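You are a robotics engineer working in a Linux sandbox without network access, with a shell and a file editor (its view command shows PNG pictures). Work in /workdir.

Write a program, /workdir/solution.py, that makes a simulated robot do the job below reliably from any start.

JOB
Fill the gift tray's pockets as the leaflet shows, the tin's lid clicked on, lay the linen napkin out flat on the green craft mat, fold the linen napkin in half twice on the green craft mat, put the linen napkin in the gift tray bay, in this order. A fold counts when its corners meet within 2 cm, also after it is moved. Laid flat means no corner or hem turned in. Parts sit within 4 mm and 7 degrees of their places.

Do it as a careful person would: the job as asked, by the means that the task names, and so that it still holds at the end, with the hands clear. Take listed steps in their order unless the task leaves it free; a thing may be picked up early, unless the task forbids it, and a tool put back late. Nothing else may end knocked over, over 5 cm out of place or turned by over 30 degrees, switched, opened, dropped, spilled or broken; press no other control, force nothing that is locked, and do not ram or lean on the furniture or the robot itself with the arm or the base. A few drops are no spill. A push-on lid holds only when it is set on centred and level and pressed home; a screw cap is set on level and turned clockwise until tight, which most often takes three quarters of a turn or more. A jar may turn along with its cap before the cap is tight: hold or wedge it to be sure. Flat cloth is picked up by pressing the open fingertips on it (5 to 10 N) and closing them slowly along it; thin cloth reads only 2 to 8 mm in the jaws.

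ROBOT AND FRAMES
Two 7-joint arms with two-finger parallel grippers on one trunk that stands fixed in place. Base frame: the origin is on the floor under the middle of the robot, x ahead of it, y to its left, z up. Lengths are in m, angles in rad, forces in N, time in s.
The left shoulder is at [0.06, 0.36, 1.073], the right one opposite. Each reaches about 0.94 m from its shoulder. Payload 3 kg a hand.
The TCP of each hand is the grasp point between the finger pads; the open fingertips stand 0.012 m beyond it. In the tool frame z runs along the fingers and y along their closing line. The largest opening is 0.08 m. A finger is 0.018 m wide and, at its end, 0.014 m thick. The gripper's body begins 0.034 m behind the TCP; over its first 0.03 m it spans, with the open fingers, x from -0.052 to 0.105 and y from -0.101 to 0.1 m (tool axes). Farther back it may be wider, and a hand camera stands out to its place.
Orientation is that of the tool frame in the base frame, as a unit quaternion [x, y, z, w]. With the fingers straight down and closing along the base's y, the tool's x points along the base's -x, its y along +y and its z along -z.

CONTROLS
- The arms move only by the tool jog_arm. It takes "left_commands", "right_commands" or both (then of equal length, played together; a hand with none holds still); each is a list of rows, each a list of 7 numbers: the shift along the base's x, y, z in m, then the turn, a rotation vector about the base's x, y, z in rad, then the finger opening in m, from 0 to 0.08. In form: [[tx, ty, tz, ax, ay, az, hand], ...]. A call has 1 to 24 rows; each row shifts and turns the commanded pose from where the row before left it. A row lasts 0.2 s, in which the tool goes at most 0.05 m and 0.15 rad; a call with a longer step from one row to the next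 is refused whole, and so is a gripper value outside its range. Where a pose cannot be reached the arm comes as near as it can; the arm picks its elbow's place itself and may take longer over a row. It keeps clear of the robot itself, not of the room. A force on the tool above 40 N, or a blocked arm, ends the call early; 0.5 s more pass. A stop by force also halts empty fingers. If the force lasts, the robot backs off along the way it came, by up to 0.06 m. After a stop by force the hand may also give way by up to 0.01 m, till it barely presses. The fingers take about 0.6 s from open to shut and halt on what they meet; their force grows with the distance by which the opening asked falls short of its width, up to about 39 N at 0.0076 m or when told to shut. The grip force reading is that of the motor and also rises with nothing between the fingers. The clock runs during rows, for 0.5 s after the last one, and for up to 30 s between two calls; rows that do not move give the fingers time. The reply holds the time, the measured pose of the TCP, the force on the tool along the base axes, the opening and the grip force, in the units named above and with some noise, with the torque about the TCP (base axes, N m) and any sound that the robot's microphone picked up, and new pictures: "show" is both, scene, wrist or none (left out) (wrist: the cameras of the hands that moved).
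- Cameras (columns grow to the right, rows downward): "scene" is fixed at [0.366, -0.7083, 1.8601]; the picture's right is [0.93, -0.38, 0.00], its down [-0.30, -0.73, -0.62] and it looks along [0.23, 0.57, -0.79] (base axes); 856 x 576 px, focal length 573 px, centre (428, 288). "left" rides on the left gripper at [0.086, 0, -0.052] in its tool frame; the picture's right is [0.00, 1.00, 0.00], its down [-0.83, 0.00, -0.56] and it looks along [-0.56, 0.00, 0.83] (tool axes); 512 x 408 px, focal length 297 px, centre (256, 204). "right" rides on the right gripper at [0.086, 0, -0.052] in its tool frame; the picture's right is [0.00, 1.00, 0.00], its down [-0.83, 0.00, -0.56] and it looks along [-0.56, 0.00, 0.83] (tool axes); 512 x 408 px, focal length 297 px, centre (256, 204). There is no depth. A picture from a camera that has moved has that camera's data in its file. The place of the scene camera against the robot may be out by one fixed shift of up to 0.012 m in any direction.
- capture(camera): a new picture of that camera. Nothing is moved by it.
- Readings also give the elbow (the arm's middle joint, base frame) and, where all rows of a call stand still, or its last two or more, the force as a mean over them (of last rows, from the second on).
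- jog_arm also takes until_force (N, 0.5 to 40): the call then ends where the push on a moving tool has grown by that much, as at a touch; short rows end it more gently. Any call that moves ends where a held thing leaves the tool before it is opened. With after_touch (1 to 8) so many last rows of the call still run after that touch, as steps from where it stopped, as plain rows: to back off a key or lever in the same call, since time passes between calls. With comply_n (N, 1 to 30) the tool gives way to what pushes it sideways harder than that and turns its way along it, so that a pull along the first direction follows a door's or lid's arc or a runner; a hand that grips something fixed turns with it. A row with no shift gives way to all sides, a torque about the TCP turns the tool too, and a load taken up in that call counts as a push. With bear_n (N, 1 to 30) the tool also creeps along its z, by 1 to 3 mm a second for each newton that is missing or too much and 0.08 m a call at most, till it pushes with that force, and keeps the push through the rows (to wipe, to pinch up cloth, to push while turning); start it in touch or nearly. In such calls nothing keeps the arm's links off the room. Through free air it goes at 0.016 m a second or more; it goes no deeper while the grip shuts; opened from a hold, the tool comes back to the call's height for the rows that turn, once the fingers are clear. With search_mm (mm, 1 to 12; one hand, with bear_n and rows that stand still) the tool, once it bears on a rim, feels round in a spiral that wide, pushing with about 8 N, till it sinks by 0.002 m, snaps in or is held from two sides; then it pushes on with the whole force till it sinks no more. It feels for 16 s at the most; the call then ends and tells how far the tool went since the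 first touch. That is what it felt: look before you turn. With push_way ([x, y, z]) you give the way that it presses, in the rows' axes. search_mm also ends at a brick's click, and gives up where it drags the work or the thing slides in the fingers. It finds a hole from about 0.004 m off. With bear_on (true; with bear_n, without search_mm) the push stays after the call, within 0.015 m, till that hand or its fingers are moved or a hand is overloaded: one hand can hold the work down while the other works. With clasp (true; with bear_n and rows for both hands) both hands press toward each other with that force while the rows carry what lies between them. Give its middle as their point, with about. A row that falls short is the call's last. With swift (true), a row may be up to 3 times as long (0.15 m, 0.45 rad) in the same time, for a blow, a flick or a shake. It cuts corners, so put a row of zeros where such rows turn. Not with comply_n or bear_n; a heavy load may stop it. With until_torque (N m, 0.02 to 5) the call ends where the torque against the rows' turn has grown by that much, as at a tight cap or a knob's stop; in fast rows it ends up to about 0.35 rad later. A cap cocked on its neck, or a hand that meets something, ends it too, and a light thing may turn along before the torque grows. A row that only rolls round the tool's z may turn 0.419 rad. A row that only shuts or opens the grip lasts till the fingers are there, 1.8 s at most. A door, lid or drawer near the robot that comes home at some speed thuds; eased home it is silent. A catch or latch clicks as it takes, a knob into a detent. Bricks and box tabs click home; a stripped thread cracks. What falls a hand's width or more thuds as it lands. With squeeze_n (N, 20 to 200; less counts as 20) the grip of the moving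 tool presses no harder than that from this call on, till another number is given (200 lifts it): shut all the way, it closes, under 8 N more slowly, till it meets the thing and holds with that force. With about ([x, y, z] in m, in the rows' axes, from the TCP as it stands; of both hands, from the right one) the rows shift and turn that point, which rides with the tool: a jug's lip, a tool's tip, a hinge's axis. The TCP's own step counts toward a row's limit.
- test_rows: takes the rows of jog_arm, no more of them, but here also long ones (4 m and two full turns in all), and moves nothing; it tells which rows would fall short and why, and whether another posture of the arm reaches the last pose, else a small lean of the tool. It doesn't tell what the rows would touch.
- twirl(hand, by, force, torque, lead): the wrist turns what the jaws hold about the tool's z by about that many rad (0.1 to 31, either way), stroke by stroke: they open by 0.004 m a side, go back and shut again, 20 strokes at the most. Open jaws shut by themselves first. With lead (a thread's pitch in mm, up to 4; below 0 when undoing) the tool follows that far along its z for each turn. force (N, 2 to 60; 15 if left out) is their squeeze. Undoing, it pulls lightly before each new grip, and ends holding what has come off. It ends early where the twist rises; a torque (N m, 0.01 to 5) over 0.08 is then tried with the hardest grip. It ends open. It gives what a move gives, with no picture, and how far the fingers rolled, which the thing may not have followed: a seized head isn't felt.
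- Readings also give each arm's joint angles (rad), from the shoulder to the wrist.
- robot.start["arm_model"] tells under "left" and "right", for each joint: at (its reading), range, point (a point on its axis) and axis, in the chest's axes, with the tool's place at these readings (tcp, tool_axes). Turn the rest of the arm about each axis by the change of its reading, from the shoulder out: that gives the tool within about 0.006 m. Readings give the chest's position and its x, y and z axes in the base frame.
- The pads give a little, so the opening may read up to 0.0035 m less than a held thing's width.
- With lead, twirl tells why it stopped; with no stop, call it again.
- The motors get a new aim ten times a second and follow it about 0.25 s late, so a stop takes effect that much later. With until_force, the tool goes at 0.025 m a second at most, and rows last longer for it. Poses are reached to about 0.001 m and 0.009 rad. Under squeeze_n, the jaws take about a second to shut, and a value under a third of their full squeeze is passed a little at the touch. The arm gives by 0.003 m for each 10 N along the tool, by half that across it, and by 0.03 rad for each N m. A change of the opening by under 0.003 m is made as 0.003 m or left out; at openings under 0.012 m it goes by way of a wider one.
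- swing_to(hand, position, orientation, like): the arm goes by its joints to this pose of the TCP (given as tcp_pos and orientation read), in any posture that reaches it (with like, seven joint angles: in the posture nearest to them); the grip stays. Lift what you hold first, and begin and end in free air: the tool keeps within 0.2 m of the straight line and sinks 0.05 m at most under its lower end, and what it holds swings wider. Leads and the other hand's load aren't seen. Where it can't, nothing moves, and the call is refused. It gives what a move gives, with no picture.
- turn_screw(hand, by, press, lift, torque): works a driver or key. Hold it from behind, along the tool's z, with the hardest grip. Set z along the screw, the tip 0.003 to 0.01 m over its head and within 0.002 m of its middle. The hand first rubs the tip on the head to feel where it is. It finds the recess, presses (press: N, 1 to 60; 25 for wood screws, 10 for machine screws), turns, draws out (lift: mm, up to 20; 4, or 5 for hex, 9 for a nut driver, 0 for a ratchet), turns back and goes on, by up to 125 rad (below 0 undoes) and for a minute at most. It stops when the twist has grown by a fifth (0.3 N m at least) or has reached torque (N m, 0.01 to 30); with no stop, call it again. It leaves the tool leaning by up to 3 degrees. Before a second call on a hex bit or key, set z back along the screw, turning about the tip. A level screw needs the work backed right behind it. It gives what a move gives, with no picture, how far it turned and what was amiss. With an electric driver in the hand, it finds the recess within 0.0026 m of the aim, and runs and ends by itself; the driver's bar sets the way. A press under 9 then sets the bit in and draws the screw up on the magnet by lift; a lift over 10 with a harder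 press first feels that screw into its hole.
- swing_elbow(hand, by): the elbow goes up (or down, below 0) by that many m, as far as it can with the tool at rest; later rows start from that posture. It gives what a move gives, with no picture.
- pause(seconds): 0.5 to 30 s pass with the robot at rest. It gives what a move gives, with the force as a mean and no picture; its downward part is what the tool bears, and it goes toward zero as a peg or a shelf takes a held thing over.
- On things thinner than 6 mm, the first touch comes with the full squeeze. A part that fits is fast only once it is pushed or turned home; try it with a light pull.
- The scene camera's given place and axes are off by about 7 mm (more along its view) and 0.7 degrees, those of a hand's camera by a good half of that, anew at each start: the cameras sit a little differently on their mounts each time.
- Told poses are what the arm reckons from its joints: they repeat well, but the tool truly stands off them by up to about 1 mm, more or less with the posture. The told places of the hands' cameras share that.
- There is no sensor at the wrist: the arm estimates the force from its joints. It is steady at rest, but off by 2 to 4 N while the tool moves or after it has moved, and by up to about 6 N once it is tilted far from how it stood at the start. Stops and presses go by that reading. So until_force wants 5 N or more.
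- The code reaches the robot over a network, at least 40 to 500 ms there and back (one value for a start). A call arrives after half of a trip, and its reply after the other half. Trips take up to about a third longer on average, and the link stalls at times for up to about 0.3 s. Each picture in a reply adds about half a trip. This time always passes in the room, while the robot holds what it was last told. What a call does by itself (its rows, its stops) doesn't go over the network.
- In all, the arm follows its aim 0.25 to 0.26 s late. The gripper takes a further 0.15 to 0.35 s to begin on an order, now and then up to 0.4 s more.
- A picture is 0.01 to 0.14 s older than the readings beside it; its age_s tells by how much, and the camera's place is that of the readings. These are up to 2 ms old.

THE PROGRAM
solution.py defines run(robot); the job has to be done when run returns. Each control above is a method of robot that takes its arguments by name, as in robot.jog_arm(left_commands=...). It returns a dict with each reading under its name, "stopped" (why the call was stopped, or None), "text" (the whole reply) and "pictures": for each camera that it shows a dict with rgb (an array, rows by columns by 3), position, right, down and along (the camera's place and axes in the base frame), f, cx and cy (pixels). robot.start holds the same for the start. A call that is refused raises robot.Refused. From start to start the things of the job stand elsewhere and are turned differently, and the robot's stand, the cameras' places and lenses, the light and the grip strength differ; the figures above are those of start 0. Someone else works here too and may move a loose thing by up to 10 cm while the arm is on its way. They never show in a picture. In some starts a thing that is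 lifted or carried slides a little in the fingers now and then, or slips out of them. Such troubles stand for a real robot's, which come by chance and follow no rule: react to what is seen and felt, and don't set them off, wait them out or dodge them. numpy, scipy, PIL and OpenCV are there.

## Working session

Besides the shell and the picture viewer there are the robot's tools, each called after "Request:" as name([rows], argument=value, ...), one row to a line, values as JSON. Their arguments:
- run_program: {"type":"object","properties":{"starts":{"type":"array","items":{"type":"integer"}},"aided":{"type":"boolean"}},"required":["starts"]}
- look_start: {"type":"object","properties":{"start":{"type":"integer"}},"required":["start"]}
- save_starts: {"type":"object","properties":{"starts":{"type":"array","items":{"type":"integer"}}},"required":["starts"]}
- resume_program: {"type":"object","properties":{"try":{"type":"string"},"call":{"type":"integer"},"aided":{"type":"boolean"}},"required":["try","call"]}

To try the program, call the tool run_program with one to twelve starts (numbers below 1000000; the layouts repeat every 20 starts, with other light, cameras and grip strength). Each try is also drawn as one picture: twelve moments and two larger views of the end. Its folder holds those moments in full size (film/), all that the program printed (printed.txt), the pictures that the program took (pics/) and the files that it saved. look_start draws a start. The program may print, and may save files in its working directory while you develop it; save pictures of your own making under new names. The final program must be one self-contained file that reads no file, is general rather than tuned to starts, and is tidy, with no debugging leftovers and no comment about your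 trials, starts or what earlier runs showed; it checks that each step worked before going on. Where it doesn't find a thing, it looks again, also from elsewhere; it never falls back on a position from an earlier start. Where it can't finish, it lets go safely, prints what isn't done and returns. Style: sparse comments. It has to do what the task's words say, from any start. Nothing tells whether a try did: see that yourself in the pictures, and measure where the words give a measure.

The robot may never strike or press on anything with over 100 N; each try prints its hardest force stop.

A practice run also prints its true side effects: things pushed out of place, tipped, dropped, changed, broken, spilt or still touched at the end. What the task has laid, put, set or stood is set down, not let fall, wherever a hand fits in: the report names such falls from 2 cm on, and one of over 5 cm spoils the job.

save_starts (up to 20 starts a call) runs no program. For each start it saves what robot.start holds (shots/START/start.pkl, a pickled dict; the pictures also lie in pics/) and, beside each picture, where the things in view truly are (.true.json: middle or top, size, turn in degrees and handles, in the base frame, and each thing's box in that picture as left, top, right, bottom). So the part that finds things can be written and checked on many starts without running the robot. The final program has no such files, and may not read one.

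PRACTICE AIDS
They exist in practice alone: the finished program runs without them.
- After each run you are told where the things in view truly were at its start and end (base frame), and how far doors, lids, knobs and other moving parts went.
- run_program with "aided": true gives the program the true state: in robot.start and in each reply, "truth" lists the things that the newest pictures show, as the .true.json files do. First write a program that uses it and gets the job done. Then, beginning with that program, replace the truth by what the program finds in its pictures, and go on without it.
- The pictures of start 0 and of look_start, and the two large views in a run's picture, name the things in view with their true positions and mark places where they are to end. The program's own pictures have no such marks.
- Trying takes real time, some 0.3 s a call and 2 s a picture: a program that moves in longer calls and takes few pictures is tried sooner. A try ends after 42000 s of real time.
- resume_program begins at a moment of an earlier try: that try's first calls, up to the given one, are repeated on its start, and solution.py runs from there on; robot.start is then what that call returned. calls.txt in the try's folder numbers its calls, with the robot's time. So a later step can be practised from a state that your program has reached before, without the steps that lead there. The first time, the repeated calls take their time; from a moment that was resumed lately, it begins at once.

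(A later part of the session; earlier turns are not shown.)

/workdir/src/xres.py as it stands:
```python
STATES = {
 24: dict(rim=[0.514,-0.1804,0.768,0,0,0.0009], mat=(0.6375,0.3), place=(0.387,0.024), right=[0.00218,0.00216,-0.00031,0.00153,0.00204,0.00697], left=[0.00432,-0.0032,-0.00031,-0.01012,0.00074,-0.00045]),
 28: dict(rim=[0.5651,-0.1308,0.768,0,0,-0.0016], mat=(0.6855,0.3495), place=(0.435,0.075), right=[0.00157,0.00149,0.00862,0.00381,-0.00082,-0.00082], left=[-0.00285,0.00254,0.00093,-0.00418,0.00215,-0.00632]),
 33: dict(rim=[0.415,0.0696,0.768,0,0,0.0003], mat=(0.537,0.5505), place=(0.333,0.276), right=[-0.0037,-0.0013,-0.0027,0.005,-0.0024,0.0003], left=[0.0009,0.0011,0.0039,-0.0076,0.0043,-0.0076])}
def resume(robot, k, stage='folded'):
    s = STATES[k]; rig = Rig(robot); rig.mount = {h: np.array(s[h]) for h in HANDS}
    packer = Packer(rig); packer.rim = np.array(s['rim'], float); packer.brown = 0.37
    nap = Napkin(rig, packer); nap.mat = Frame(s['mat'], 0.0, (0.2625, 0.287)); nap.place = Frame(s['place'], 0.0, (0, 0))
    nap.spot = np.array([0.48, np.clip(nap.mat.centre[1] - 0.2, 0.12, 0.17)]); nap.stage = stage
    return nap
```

Request:
run_program(starts=[83,93,80,90,95,87,82,89,94,84,96,86], aided=true)

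```text
start 83: the program ran to its end; ended at 690 s after 386 calls; force stops 0; side effects: none; picture: runs/054_start83/film.png
truly, at the start (base frame, m): votive cup middle [0.761, -0.034, 0.757], turned -99.0 degrees; candle tin middle [0.593, -0.198, 0.76], turned -96.0 degrees; sealed scent vial middle [0.505, -0.171, 0.771], turned -41.0 degrees; matchbox middle [0.493, -0.279, 0.758], turned -96.0 degrees; votive candle middle [0.679, -0.232, 0.765], turned -35.0 degrees; tin lid middle [0.436, -0.179, 0.746], turned 97.0 degrees; linen napkin middle [0.776, 0.135, 0.762], its own corners [[0.732, 0.038, 0.745], [0.84, 0.094, 0.741], [0.839, 0.115, 0.75], [0.679, 0.2, 0.756]], 22% lying open; green craft mat top [0.685, 0.55, 0.742], turned -90.0 degrees; gift tray bay top [0.565, 0.107, 0.745], turned -90.0 degrees; wooden gift tray middle [0.565, 0.07, 0.754], turned -90.0 degrees; blue flower glass middle [0.665, -0.425, 0.77], turned -90.0 degrees; gift set leaflet middle [0.926, -0.11, 0.883], turned -90.0 degrees; blue flower glass middle [0.755, -0.425, 0.77], turned -90.0 degrees; blue flower glass middle [0.635, -0.51, 0.77], turned -90.0 degrees
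truly, at the end (base frame, m): votive cup middle [0.645, -0.041, 0.769], turned 171.0 degrees; candle tin middle [0.577, -0.041, 0.772], turned -65.0 degrees; sealed scent vial middle [0.518, -0.041, 0.783], turned -70.0 degrees; matchbox middle [0.475, -0.042, 0.77], turned -91.0 degrees; votive candle middle [0.644, -0.04, 0.782], turned -20.0 degrees; tin lid middle [0.577, -0.041, 0.789], turned 124.0 degrees; linen napkin middle [0.565, 0.111, 0.748], its own corners [[0.643, 0.194, 0.747], [0.645, 0.189, 0.747], [0.644, 0.189, 0.746], [0.636, 0.195, 0.746]], 27% lying open; gift tray bay top [0.565, 0.107, 0.745], turned -90.0 degrees; wooden gift tray middle [0.565, 0.07, 0.754], turned -90.0 degrees; blue flower glass middle [0.665, -0.425, 0.77], turned -90.0 degrees; gift set leaflet middle [0.926, -0.11, 0.883], turned -90.0 degrees; blue flower glass middle [0.635, -0.51, 0.77], turned -90.0 degrees
! tin  tin has moved; filled | ..b18=95 =98 =98 =98 =98 =98 o1:8+ w35/40 o2:13+ C o3:10+ DONE@3560

start 93: the program ran to its end; ended at 899 s after 488 calls; force stops 0; side effects: none; picture: runs/054_start93/film.png
truly, at the start (base frame, m): votive cup middle [0.565, -0.218, 0.757], turned -53.0 degrees; candle tin middle [0.458, -0.227, 0.76], turned 63.0 degrees; sealed scent vial middle [0.587, -0.102, 0.771], turned 136.0 degrees; matchbox middle [0.332, -0.257, 0.758], turned 76.0 degrees; votive candle middle [0.576, 0.0, 0.765], turned -36.0 degrees; tin lid middle [0.366, -0.16, 0.746], turned -17.0 degrees; linen napkin middle [0.626, 0.136, 0.762], its own corners [[0.582, 0.038, 0.745], [0.69, 0.094, 0.741], [0.689, 0.115, 0.75], [0.529, 0.201, 0.756]], 22% lying open; green craft mat top [0.535, 0.55, 0.742], turned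 -90.0 degrees; gift tray bay top [0.415, 0.107, 0.745], turned -90.0 degrees; gift set leaflet middle [0.776, -0.11, 0.883], turned -90.0 degrees; wooden gift tray middle [0.415, 0.07, 0.754], turned -90.0 degrees; blue flower glass middle [0.605, -0.425, 0.77], turned -90.0 degrees
truly, at the end (base frame, m): votive cup middle [0.495, -0.043, 0.769], turned -67.0 degrees; candle tin middle [0.426, -0.041, 0.772], turned 94.0 degrees; sealed scent vial middle [0.367, -0.041, 0.783], turned 31.0 degrees; matchbox middle [0.324, -0.042, 0.77], turned 90.0 degrees; votive candle middle [0.493, -0.044, 0.782], turned -36.0 degrees; tin lid middle [0.426, -0.041, 0.789], turned -35.0 degrees; linen napkin middle [0.413, 0.109, 0.748], its own corners [[0.491, 0.193, 0.75], [0.482, 0.193, 0.746], [0.494, 0.184, 0.747], [0.493, 0.19, 0.749]], 26% lying open; gift tray bay top [0.415, 0.107, 0.745], turned -90.0 degrees; wooden gift tray middle [0.415, 0.07, 0.754], turned -90.0 degrees; blue flower glass middle [0.515, -0.425, 0.77], turned -90.0 degrees; blue flower glass middle [0.605, -0.425, 0.77], turned -90.0 degrees; blue flower glass middle [0.485, -0.51, 0.77], turned -90.0 degrees; blue flower glass middle [0.575, -0.505, 0.77], turned -90.0 degrees; gift set leaflet middle [0.777, -0.11, 0.883], turned -90.0 degrees; blue flower glass middle [0.665, -0.505, 0.77], turned -90.0 degrees
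! lid and): the force on the tool changed by a; filled | .b21b19..b25b25.b19=98 =98 =100 o1:10+ w36/40 o2:17+ C o3:15+ DONE@4912

start 80: the program ran to its end; ended at 698 s after 458 calls; force stops 0; side effects: none; picture: runs/054_start80/film.png
truly, at the start (base frame, m): votive cup middle [0.508, -0.338, 0.757], turned 92.0 degrees; candle tin middle [0.596, -0.443, 0.76], turned -38.0 degrees; sealed scent vial middle [0.672, -0.404, 0.771], turned 170.0 degrees; matchbox middle [0.62, -0.319, 0.758], turned -134.0 degrees; votive candle middle [0.746, -0.225, 0.765], turned -175.0 degrees; tin lid middle [0.479, -0.434, 0.746], turned 150.0 degrees; linen napkin middle [0.776, -0.015, 0.762], its own corners [[0.731, -0.112, 0.745], [0.84, -0.056, 0.741], [0.839, -0.035, 0.75], [0.679, 0.05, 0.756]], 22% lying open; green craft mat top [0.685, 0.4, 0.742], turned -90.0 degrees; gift tray bay top [0.565, -0.043, 0.745], turned -90.0 degrees; wooden gift tray middle [0.565, -0.08, 0.754], turned -90.0 degrees
truly, at the end (base frame, m): votive cup middle [0.645, -0.193, 0.769], turned 106.0 degrees; candle tin middle [0.577, -0.192, 0.772], turned -38.0 degrees; sealed scent vial middle [0.517, -0.192, 0.783], turned 170.0 degrees; matchbox middle [0.473, -0.192, 0.77], turned -90.0 degrees; votive candle middle [0.644, -0.193, 0.782], turned -175.0 degrees; tin lid middle [0.577, -0.192, 0.789], turned 159.0 degrees; linen napkin middle [0.563, -0.041, 0.748], its own corners [[0.642, 0.043, 0.747], [0.644, 0.042, 0.746], [0.64, 0.036, 0.746], [0.635, 0.041, 0.746]], 26% lying open; gift tray bay top [0.565, -0.043, 0.745], turned -90.0 degrees; wooden gift tray middle [0.565, -0.08, 0.754], turned -90.0 degrees; blue flower glass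 middle [0.665, -0.575, 0.77], turned -90.0 degrees; gift set leaflet middle [0.926, -0.26, 0.883], turned -90.0 degrees; blue flower glass middle [0.635, -0.66, 0.77], turned -90.0 degrees
! lid  lid has moved; filled | .b19b19..b19=98 =100 =100 o1:17+ w38/45 o2:37+ C o3:9+ DONE@3846

start 90: the program ran to its end; ended at 519 s after 284 calls; force stops 0; side effects: none; picture: runs/054_start90/film.png
truly, at the start (base frame, m): votive cup middle [0.674, -0.354, 0.757], turned -152.0 degrees; candle tin middle [0.466, -0.235, 0.76], turned 153.0 degrees; sealed scent vial middle [0.683, -0.142, 0.771], turned 180.0 degrees; matchbox middle [0.672, -0.209, 0.758], turned 166.0 degrees; votive candle middle [0.471, -0.322, 0.765], turned 105.0 degrees; tin lid middle [0.365, -0.192, 0.746], turned -157.0 degrees; linen napkin middle [0.676, 0.085, 0.762], its own corners [[0.632, -0.012, 0.745], [0.74, 0.044, 0.741], [0.739, 0.065, 0.75], [0.579, 0.15, 0.756]], 22% lying open; green craft mat top [0.585, 0.5, 0.742], turned -90.0 degrees; gift tray bay top [0.465, 0.057, 0.745], turned -90.0 degrees; gift set leaflet middle [0.823, -0.152, 0.883], turned -89.0 degrees; wooden gift tray middle [0.465, 0.02, 0.754], turned -90.0 degrees; blue flower glass middle [0.655, -0.475, 0.77], turned -90.0 degrees; blue flower glass middle [0.565, -0.475, 0.77], turned -90.0 degrees
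truly, at the end (base frame, m): votive cup middle [0.543, -0.094, 0.769], turned -122.0 degrees; candle tin middle [0.475, -0.093, 0.772], turned 136.0 degrees; sealed scent vial middle [0.416, -0.094, 0.783], turned 166.0 degrees; matchbox middle [0.372, -0.093, 0.77], turned 90.0 degrees; votive candle middle [0.542, -0.094, 0.782], turned 135.0 degrees; tin lid middle [0.475, -0.093, 0.789], turned 169.0 degrees; linen napkin middle [0.464, 0.058, 0.748], its own corners [[0.54, 0.143, 0.75], [0.535, 0.14, 0.746], [0.543, 0.135, 0.747], [0.542, 0.14, 0.749]], 26% lying open; gift tray bay top [0.464, 0.056, 0.745], turned -90.0 degrees; wooden gift tray middle [0.464, 0.019, 0.754], turned -90.0 degrees; blue flower glass middle [0.565, -0.475, 0.77], turned -90.0 degrees; blue flower glass middle [0.535, -0.56, 0.77], turned -90.0 degrees; blue flower glass middle [0.655, -0.475, 0.77], turned -90.0 degrees; gift set leaflet middle [0.823, -0.152, 0.883], turned -89.0 degrees; blue flower glass middle [0.625, -0.555, 0.77], turned -90.0 degrees
~tin filled | .b17=97 =100 o1:7+ w42/42 o2:12+ C o3:9+ DONE@2599

start 95: the program ran to its end; ended at 483 s after 274 calls; force stops 0; side effects: none; picture: runs/054_start95/film.png
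truly, at the start (base frame, m): votive cup middle [0.466, -0.45, 0.757], turned 9.0 degrees; candle tin middle [0.503, -0.354, 0.76], turned -104.0 degrees; sealed scent vial middle [0.683, -0.47, 0.771], turned -79.0 degrees; matchbox middle [0.768, -0.427, 0.758], turned -46.0 degrees; votive candle middle [0.673, -0.346, 0.765], turned 93.0 degrees; tin lid middle [0.59, -0.479, 0.746], turned 149.0 degrees; linen napkin middle [0.776, -0.065, 0.762], its own corners [[0.731, -0.162, 0.745], [0.84, -0.106, 0.741], [0.839, -0.085, 0.75], [0.679, 0.0, 0.756]], 22% lying open; green craft mat top [0.685, 0.35, 0.742], turned -90.0 degrees; gift tray bay top [0.565, -0.093, 0.745], turned -90.0 degrees; wooden gift tray middle [0.565, -0.13, 0.754], turned -90.0 degrees
truly, at the end (base frame, m): votive cup middle [0.645, -0.242, 0.769], turned 39.0 degrees; candle tin middle [0.577, -0.241, 0.772], turned -91.0 degrees; sealed scent vial middle [0.518, -0.242, 0.783], turned -64.0 degrees; matchbox middle [0.473, -0.242, 0.77], turned -90.0 degrees; votive candle middle [0.643, -0.242, 0.782], turned 108.0 degrees; tin lid middle [0.577, -0.241, 0.789], turned 163.0 degrees; linen napkin middle [0.564, -0.089, 0.748], its own corners [[0.641, -0.004, 0.747], [0.642, -0.009, 0.747], [0.643, -0.007, 0.746], [0.633, -0.002, 0.746]], 26% lying open; gift tray bay top [0.565, -0.093, 0.745], turned -90.0 degrees; wooden gift tray middle [0.565, -0.13, 0.754], turned -90.0 degrees; blue flower glass middle [0.665, -0.625, 0.77], turned -90.0 degrees; gift set leaflet middle [0.926, -0.31, 0.883], turned -90.0 degrees; blue flower glass middle [0.635, -0.71, 0.77], turned -90.0 degrees
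filled | .b20b17=97 =100 o1:6+ w38/46 o2:13+ C o3:11+ DONE@2484

start 87: the program ran to its end; ended at 1322 s after 851 calls; force stops 0; side effects: gift napkin is still touched; picture: runs/054_start87/film.png
truly, at the start (base frame, m): votive cup middle [0.58, -0.196, 0.757], turned -76.0 degrees; candle tin middle [0.498, -0.31, 0.76], turned -106.0 degrees; sealed scent vial middle [0.362, -0.294, 0.771], turned -53.0 degrees; matchbox middle [0.283, -0.301, 0.758], turned -31.0 degrees; votive candle middle [0.628, -0.358, 0.765], turned 90.0 degrees; tin lid middle [0.347, -0.407, 0.746], turned 134.0 degrees; linen napkin middle [0.626, -0.015, 0.762], its own corners [[0.581, -0.112, 0.745], [0.69, -0.056, 0.741], [0.689, -0.035, 0.75], [0.529, 0.05, 0.756]], 22% lying open; green craft mat top [0.535, 0.4, 0.742], turned -90.0 degrees; gift tray bay top [0.415, -0.043, 0.745], turned -90.0 degrees; gift set leaflet middle [0.776, -0.26, 0.883], turned -90.0 degrees; wooden gift tray middle [0.415, -0.08, 0.754], turned -90.0 degrees; blue flower glass middle [0.605, -0.575, 0.77], turned -90.0 degrees
truly, at the end (base frame, m): votive cup middle [0.494, -0.193, 0.769], turned -17.0 degrees; candle tin middle [0.426, -0.193, 0.772], turned -91.0 degrees; sealed scent vial middle [0.366, -0.192, 0.783], turned -68.0 degrees; matchbox middle [0.323, -0.193, 0.77], turned -90.0 degrees; votive candle middle [0.492, -0.194, 0.782], turned 104.0 degrees; tin lid middle [0.426, -0.193, 0.789], turned -137.0 degrees; linen napkin middle [0.49, 0.079, 1.123], its own corners [[0.506, 0.036, 0.908], [0.476, 0.129, 1.069], [0.491, 0.04, 1.327], [0.434, 0.077, 1.038]], 11% lying open; green craft mat top [0.535, 0.4, 0.742], turned -90.0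 degrees; gift tray bay top [0.415, -0.043, 0.745], turned -90.0 degrees
filled | .b20b20.b23b23.b20=94 =98 o1:9+ w23/35 !F2 s only one layer; | .b23b23..b20=97 =99 =99 =99 | .b20b20...WALL

start 82: the program ran to its end; ended at 1379 s after 841 calls; force stops 0; side effects: none; picture: runs/054_start82/film.png
truly, at the start (base frame, m): votive cup middle [0.596, -0.469, 0.757], turned -145.0 degrees; candle tin middle [0.437, -0.406, 0.76], turned 97.0 degrees; sealed scent vial middle [0.311, -0.513, 0.771], turned 58.0 degrees; matchbox middle [0.507, -0.496, 0.758], turned 152.0 degrees; votive candle middle [0.589, -0.272, 0.765], turned -72.0 degrees; tin lid middle [0.293, -0.399, 0.746], turned 37.0 degrees; linen napkin middle [0.626, -0.115, 0.762], its own corners [[0.581, -0.212, 0.745], [0.69, -0.156, 0.741], [0.689, -0.135, 0.75], [0.529, -0.05, 0.756]], 22% lying open; green craft mat top [0.535, 0.3, 0.742], turned -90.0 degrees; gift tray bay top [0.415, -0.143, 0.745], turned -90.0 degrees; wooden gift tray middle [0.415, -0.18, 0.754], turned -90.0 degrees; gift set leaflet middle [0.776, -0.36, 0.883], turned -90.0 degrees
truly, at the end (base frame, m): votive cup middle [0.495, -0.291, 0.769], turned -115.0 degrees; candle tin middle [0.426, -0.293, 0.772], turned 112.0 degrees; sealed scent vial middle [0.367, -0.292, 0.783], turned 88.0 degrees; matchbox middle [0.323, -0.292, 0.77], turned 90.0 degrees; votive candle middle [0.495, -0.292, 0.782], turned -72.0 degrees; tin lid middle [0.426, -0.293, 0.789], turned 81.0 degrees; linen napkin middle [0.395, 0.19, 0.756], its own corners [[0.459, 0.193, 0.753], [0.372, 0.356, 0.743], [0.385, 0.055, 0.771], [0.508, 0.151, 0.743]], 25% lying open; green craft mat top [0.535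, 0.3, 0.742], turned -90.0 degrees; gift tray bay top [0.415, -0.143, 0.745], turned -90.0 degrees; blue flower glass middle [0.515, -0.675, 0.77], turned -90.0 degrees; blue flower glass middle [0.605, -0.675, 0.77], turned -90.0 degrees; blue flower glass middle [0.485, -0.76, 0.77], turned -90.0 degrees; wooden gift tray middle [0.415, -0.18, 0.754], turned -90.0 degrees; blue flower glass middle [0.575, -0.755, 0.77], turned -90.0 degrees; gift set leaflet middle [0.776, -0.36, 0.883], turned -90.0 degrees; blue flower glass middle [0.665, -0.755, 0.77], turned -90.0 degrees
filled | .b22b22.b16=90 =97 =97 =97 | ..b19!lay d holds no cloth; | .b16=93 =98 o1:32- | .b0b19b19.b22b22.b16=96 =97 =97 =97 | .comb b16=25 =25 Stopped: wall. Not done: laying out, folding and stowing the napkin.

start 89: the program ran to its end; ended at 1473 s after 841 calls; force stops 1, the hardest at 40 N; side effects: gift napkin is still touched; picture: runs/054_start89/film.png
truly, at the start (base frame, m): votive cup middle [0.63, -0.472, 0.757], turned 68.0 degrees; candle tin middle [0.646, -0.353, 0.76], turned 168.0 degrees; sealed scent vial middle [0.698, -0.198, 0.771], turned -1.0 degrees; matchbox middle [0.352, -0.392, 0.758], turned 131.0 degrees; votive candle middle [0.627, -0.232, 0.765], turned -11.0 degrees; tin lid middle [0.473, -0.409, 0.746], turned 142.0 degrees; linen napkin middle [0.676, -0.065, 0.762], its own corners [[0.631, -0.162, 0.745], [0.74, -0.106, 0.741], [0.739, -0.085, 0.75], [0.579, 0.0, 0.756]], 22% lying open; green craft mat top [0.585, 0.35, 0.742], turned -90.0 degrees; gift tray bay top [0.465, -0.093, 0.745], turned -90.0 degrees; gift set leaflet middle [0.826, -0.31, 0.883], turned -90.0 degrees; wooden gift tray middle [0.465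, -0.13, 0.754], turned -90.0 degrees
truly, at the end (base frame, m): votive cup middle [0.545, -0.241, 0.769], turned 98.0 degrees; candle tin middle [0.478, -0.242, 0.772], turned -149.0 degrees; sealed scent vial middle [0.419, -0.242, 0.783], turned 15.0 degrees; matchbox middle [0.374, -0.242, 0.77], turned -90.0 degrees; votive candle middle [0.543, -0.241, 0.782], turned -11.0 degrees; tin lid middle [0.478, -0.242, 0.789], turned 148.0 degrees; linen napkin middle [0.482, 0.131, 1.172], its own corners [[0.485, 0.132, 1.115], [0.481, 0.159, 1.409], [0.48, 0.126, 1.08], [0.496, 0.081, 0.953]], 16% lying open; gift tray bay top [0.465, -0.092, 0.745], turned -90.0 degrees; wooden gift tray middle [0.465, -0.129, 0.754], turned -90.0 degrees; gift set leaflet middle [0.826, -0.31, 0.883], turned -90.0 degrees
! lid  lid has moved; filled | .b21b18=94 =98 =98 =98 | .comb .b18=99 =98 =98 =98 | .b18=94 | ..b21b18=47 | .b18=95 =95 =96 =95 | .WALL

start 94: the program ran to its end; ended at 1669 s after 1009 calls; force stops 1, the hardest at 40 N; side effects: none; picture: runs/054_start94/film.png
truly, at the start (base frame, m): votive cup middle [0.675, -0.334, 0.757], turned 25.0 degrees; candle tin middle [0.345, -0.412, 0.76], turned 135.0 degrees; sealed scent vial middle [0.638, -0.412, 0.771], turned 144.0 degrees; matchbox middle [0.48, -0.37, 0.758], turned -15.0 degrees; votive candle middle [0.617, -0.218, 0.765], turned 87.0 degrees; tin lid middle [0.561, -0.339, 0.746], turned 86.0 degrees; linen napkin middle [0.676, -0.015, 0.762], its own corners [[0.631, -0.112, 0.745], [0.74, -0.056, 0.741], [0.739, -0.035, 0.75], [0.579, 0.05, 0.756]], 22% lying open; green craft mat top [0.585, 0.4, 0.742], turned -90.0 degrees; gift tray bay top [0.465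, -0.043, 0.745], turned -90.0 degrees; wooden gift tray middle [0.465, -0.08, 0.754], turned -90.0 degrees; gift set leaflet middle [0.826, -0.26, 0.883], turned -90.0 degrees; blue flower glass middle [0.565, -0.575, 0.77], turned -90.0 degrees; blue flower glass middle [0.655, -0.575, 0.77], turned -90.0 degrees
truly, at the end (base frame, m): votive cup middle [0.545, -0.192, 0.769], turned 10.0 degrees; candle tin middle [0.476, -0.193, 0.772], turned 163.0 degrees; sealed scent vial middle [0.417, -0.191, 0.783], turned 144.0 degrees; matchbox middle [0.374, -0.192, 0.77], turned 90.0 degrees; votive candle middle [0.544, -0.192, 0.782], turned 87.0 degrees; tin lid middle [0.476, -0.193, 0.789], turned -8.0 degrees; linen napkin middle [0.464, -0.043, 0.749], its own corners [[0.543, 0.042, 0.753], [0.544, 0.03, 0.75], [0.534, 0.039, 0.746], [0.537, 0.039, 0.758]], 26% lying open; gift tray bay top [0.465, -0.043, 0.745], turned -90.0 degrees; wooden gift tray middle [0.465, -0.08, 0.754], turned -90.0 degrees; blue flower glass middle [0.565, -0.575, 0.77], turned -90.0 degrees; blue flower glass middle [0.535, -0.66, 0.77], turned -90.0 degrees; blue flower glass middle [0.655, -0.575, 0.77], turned -90.0 degrees; gift set leaflet middle [0.826, -0.26, 0.883], turned -90.0 degrees; blue flower glass middle [0.625, -0.655, 0.77], turned -90.0 degrees
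filled | .!tip left apkin hangs free; | .b19...b19=98 =100 =100 =100 | .comb ..b19=98 =98 =98 o1:10+ w35/27 o2:15+ C o3:20- | .b0b22b16=98 =99 o1:29+ w38/43 o2:17+ C o3:14+ DONE@9298

start 84: the program ran to its end; ended at 1347 s after 835 calls; force stops 0; side effects: gift napkin is still touched; picture: runs/054_start84/film.png
truly, at the start (base frame, m): votive cup middle [0.721, -0.265, 0.757], turned 170.0 degrees; candle tin middle [0.444, -0.401, 0.76], turned 67.0 degrees; sealed scent vial middle [0.439, -0.499, 0.771], turned -89.0 degrees; matchbox middle [0.662, -0.492, 0.758], turned 98.0 degrees; votive candle middle [0.526, -0.434, 0.765], turned 120.0 degrees; tin lid middle [0.507, -0.518, 0.746], turned -20.0 degrees; linen napkin middle [0.726, -0.115, 0.762], its own corners [[0.681, -0.212, 0.745], [0.79, -0.156, 0.741], [0.789, -0.135, 0.75], [0.629, -0.05, 0.756]], 22% lying open; green craft mat top [0.635, 0.3, 0.742], turned -90.0 degrees; gift tray bay top [0.515, -0.143, 0.745], turned -90.0 degrees; wooden gift tray middle [0.515, -0.18, 0.754], turned -90.0 degrees; gift set leaflet middle [0.876, -0.36, 0.883], turned -90.0 degrees; blue flower glass middle [0.615, -0.675, 0.77], turned -90.0 degrees; blue flower glass middle [0.705, -0.675, 0.77], turned -90.0 degrees
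truly, at the end (base frame, m): votive cup middle [0.596, -0.293, 0.769], turned 80.0 degrees; candle tin middle [0.527, -0.291, 0.772], turned 142.0 degrees; sealed scent vial middle [0.466, -0.292, 0.783], turned -74.0 degrees; matchbox middle [0.423, -0.292, 0.77], turned 90.0 degrees; votive candle middle [0.595, -0.292, 0.782], turned 135.0 degrees; tin lid middle [0.527, -0.291, 0.789], turned 54.0 degrees; linen napkin middle [0.478, 0.089, 1.345], its own corners [[0.454, 0.028, 1.246], [0.469, 0.126, 1.142], [0.494, 0.096, 1.276], [0.456, 0.102, 1.474]], 12% lying open; green craft mat top [0.635, 0.3, 0.742], turned -90.0 degrees; gift tray bay top [0.515, -0.143, 0.745], turned -90.0 degrees; blue flower glass middle [0.615, -0.675, 0.77], turned -90.0 degrees; blue flower glass middle [0.585, -0.76, 0.77], turned -90.0 degrees; wooden gift tray middle [0.515, -0.18, 0.754], turned -90.0 degrees; blue flower glass middle [0.705, -0.675, 0.77], turned -90.0 degrees
filled | .b20b16=88 =94 =93 | .b20b18=97 =99 o1:6+ w31/32 o2:27- | ....b0b16=97 =99 o1:6+ w34/23 o2:23- | ..b23b16=68 | WALL

start 96: the program ran to its end; ended at 639 s after 397 calls; force stops 0; side effects: none; picture: runs/054_start96/film.png
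truly, at the start (base frame, m): votive cup middle [0.663, -0.329, 0.757], turned 79.0 degrees; candle tin middle [0.739, -0.248, 0.76], turned -163.0 degrees; sealed scent vial middle [0.672, -0.235, 0.771], turned 84.0 degrees; matchbox middle [0.543, -0.327, 0.758], turned 83.0 degrees; votive candle middle [0.49, -0.42, 0.765], turned 124.0 degrees; tin lid middle [0.63, -0.446, 0.746], turned -10.0 degrees; linen napkin middle [0.726, -0.015, 0.762], its own corners [[0.681, -0.112, 0.745], [0.79, -0.056, 0.741], [0.789, -0.035, 0.75], [0.629, 0.05, 0.756]], 22% lying open; green craft mat top [0.635, 0.4, 0.742], turned -90.0 degrees; gift tray bay top [0.515, -0.043, 0.745], turned -90.0 degrees; wooden gift tray middle [0.515, -0.08, 0.754], turned -90.0 degrees; gift set leaflet middle [0.876, -0.26, 0.883], turned -90.0 degrees
truly, at the end (base frame, m): votive cup middle [0.593, -0.192, 0.769], turned 19.0 degrees; candle tin middle [0.526, -0.191, 0.772], turned -148.0 degrees; sealed scent vial middle [0.466, -0.192, 0.783], turned 99.0 degrees; matchbox middle [0.423, -0.192, 0.77], turned 89.0 degrees; votive candle middle [0.592, -0.192, 0.782], turned 154.0 degrees; tin lid middle [0.526, -0.191, 0.789], turned -26.0 degrees; linen napkin middle [0.515, -0.042, 0.748], its own corners [[0.592, 0.042, 0.749], [0.587, 0.039, 0.746], [0.593, 0.037, 0.747], [0.598, 0.039, 0.749]], 26% lying open; gift tray bay top [0.515, -0.043, 0.745], turned -90.0 degrees; wooden gift tray middle [0.515, -0.08, 0.754], turned -90.0 degrees; blue flower glass middle [0.615, -0.575, 0.77], turned -90.0 degrees; blue flower glass middle [0.585, -0.66, 0.77], turned -90.0 degrees; gift set leaflet middle [0.876, -0.26, 0.883], turned -90.0 degrees; blue flower glass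 middle [0.705, -0.575, 0.77], turned -90.0 degrees
filled | .b19b19..b19=98 =99 o1:6+ w30/41 o2:14+ C o3:11+ DONE@3635

start 86: the program ran to its end; ended at 1507 s after 755 calls; force stops 0; side effects: none; picture: runs/054_start86/film.png
truly, at the start (base frame, m): votive cup middle [0.606, -0.3, 0.757], turned 101.0 degrees; candle tin middle [0.448, -0.435, 0.76], turned -23.0 degrees; sealed scent vial middle [0.37, -0.523, 0.771], turned -58.0 degrees; matchbox middle [0.588, -0.438, 0.758], turned 22.0 degrees; votive candle middle [0.346, -0.327, 0.765], turned 159.0 degrees; tin lid middle [0.326, -0.438, 0.746], turned -118.0 degrees; linen napkin middle [0.626, -0.065, 0.762], its own corners [[0.581, -0.162, 0.745], [0.69, -0.106, 0.741], [0.689, -0.085, 0.75], [0.529, 0.0, 0.756]], 22% lying open; gift tray bay top [0.415, -0.093, 0.745], turned -90.0 degrees; wooden gift tray middle [0.415, -0.13, 0.754], turned -90.0 degrees; gift set leaflet middle [0.776, -0.31, 0.883], turned -90.0 degrees; blue flower glass middle [0.515, -0.625, 0.77], turned -90.0 degrees; blue flower glass middle [0.605, -0.625, 0.77], turned -90.0 degrees
truly, at the end (base frame, m): votive cup middle [0.495, -0.241, 0.769], turned 116.0 degrees; candle tin middle [0.427, -0.242, 0.772], turned -9.0 degrees; sealed scent vial middle [0.368, -0.242, 0.783], turned -29.0 degrees; matchbox middle [0.324, -0.243, 0.77], turned 90.0 degrees; votive candle middle [0.494, -0.241, 0.782], turned 99.0 degrees; tin lid middle [0.427, -0.242, 0.789], turned -79.0 degrees; linen napkin middle [0.461, 0.152, 0.762], its own corners [[0.483, 0.13, 0.744], [0.44, 0.161, 0.748], [0.408, 0.242, 0.743], [0.499, 0.148, 0.747]], 20% lying open; green craft mat top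 [0.535, 0.35, 0.742], turned -90.0 degrees; gift tray bay top [0.415, -0.093, 0.745], turned -90.0 degrees; blue flower glass middle [0.515, -0.625, 0.77], turned -90.0 degrees; blue flower glass middle [0.605, -0.625, 0.77], turned -90.0 degrees; blue flower glass middle [0.485, -0.71, 0.77], turned -90.0 degrees; wooden gift tray middle [0.415, -0.13, 0.754], turned -90.0 degrees; blue flower glass middle [0.575, -0.705, 0.77], turned -90.0 degrees; gift set leaflet middle [0.776, -0.31, 0.883], turned -90.0 degrees; blue flower glass middle [0.665, -0.705, 0.77], turned -90.0 degrees
filled | .b18=97 =100 o1:12+ w28/28 o2:20- | ..b18=87 =86 | .b20b18=37 | .b23b23.b18=96 =98 o1:6+ w21/19 !F2 s only one layer; Stopped: wall. Not done: laying out, folding and stowing the napkin.
```

```bash
cd /workdir; ls; ls runs | tail -15; wc -l src/*.py; cat b.sh f.sh
```

```text
__pycache__
an1.py
an10.py
an11.py
an12.py
an13.py
an14.py
an15.py
an16.py
an17.py
an18.py
an19.py
an2.py
an20.py
an21.py
an22.py
an23.py
an24.py
an25.py
an26.py
an27.py
an28.py
an29.py
an3.py
an30.py
an31.py
an4.py
an5.py
an6.py
an7.py
an8.py
an9.py
b.sh
f.sh
kin.py
lg.sh
mock.py
mockdir
mont.py
pics
runs
shots
solution.py
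src
start0
t.sh
t_col.py
t_col2.py
t_cone.py
t_dbg.py
t_dim.py
t_dim2.py
t_flap.py
t_geo.py
t_kin.py
t_m.py
t_out.py
t_p.py
t_see.py
t_tip.py
tools.py
v
z.py
z2.py
z3.py
z4.py
053_start71
053_start73
053_start74
054_start80
054_start82
054_start83
054_start84
054_start86
054_start87
054_start89
054_start90
054_start93
054_start94
054_start95
054_start96
   646 src/cloth.py
   291 src/cloth_old.py
   644 src/cloth_v10.py
   647 src/cloth_v11.py
   383 src/cloth_v2.py
   436 src/cloth_v3.py
   471 src/cloth_v4.py
   478 src/cloth_v5.py
   515 src/cloth_v6.py
   532 src/cloth_v7.py
   615 src/cloth_v8.py
   626 src/cloth_v9.py
   286 src/core.py
    49 src/dbg.py
    37 src/main.py
   112 src/see_air.py
   123 src/see_cloth.py
   147 src/see_cloth_v4.py
   116 src/see_cloth_v7.py
   203 src/see_tray.py
   198 src/see_tray_v1.py
   363 src/tray.py
   321 src/tray_v1.py
   362 src/tray_v2.py
    46 src/x0.py
    23 src/x1.py
    64 src/x10.py
    25 src/x11.py
    23 src/x12.py
    51 src/x13.py
    13 src/x14.py
    21 src/x15.py
    16 src/x16.py
    70 src/x17.py
    30 src/x18.py
    12 src/x19.py
    49 src/x2.py
     4 src/x20.py
    77 src/x21.py
     6 src/x22.py
     6 src/x23.py
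    30 src/x24.py
     4 src/x25.py
     4 src/x26.py
    28 src/x27.py
     4 src/x28.py
     4 src/x29.py
   105 src/x3.py
     2 src/x30.py
    34 src/x4.py
    25 src/x5.py
     7 src/x6.py
    57 src/x7.py
    44 src/x8.py
    37 src/x9.py
    52 src/xc.py
   135 src/xf2.py
    61 src/xlib.py
    92 src/xlib2.py
    66 src/xlib3.py
    60 src/xlib4.py
    10 src/xres.py
     3 src/xt.py
 10001 total
#!/bin/bash
cd /workdir/src; cat core.py see_cloth.py see_air.py see_tray.py tray.py cloth.py main.py dbg.py xlib4.py xres.py $1.py | grep -v '#FINAL$' > ../solution.py; python3 -m py_compile ../solution.py
#!/bin/bash
cd /workdir/src; cat core.py see_cloth.py see_air.py see_tray.py tray.py cloth.py main.py | grep -v '#DBG$' | sed 's/  #FINAL$//' > ${1:-../solution.py}; python3 -m py_compile ${1:-../solution.py}
```

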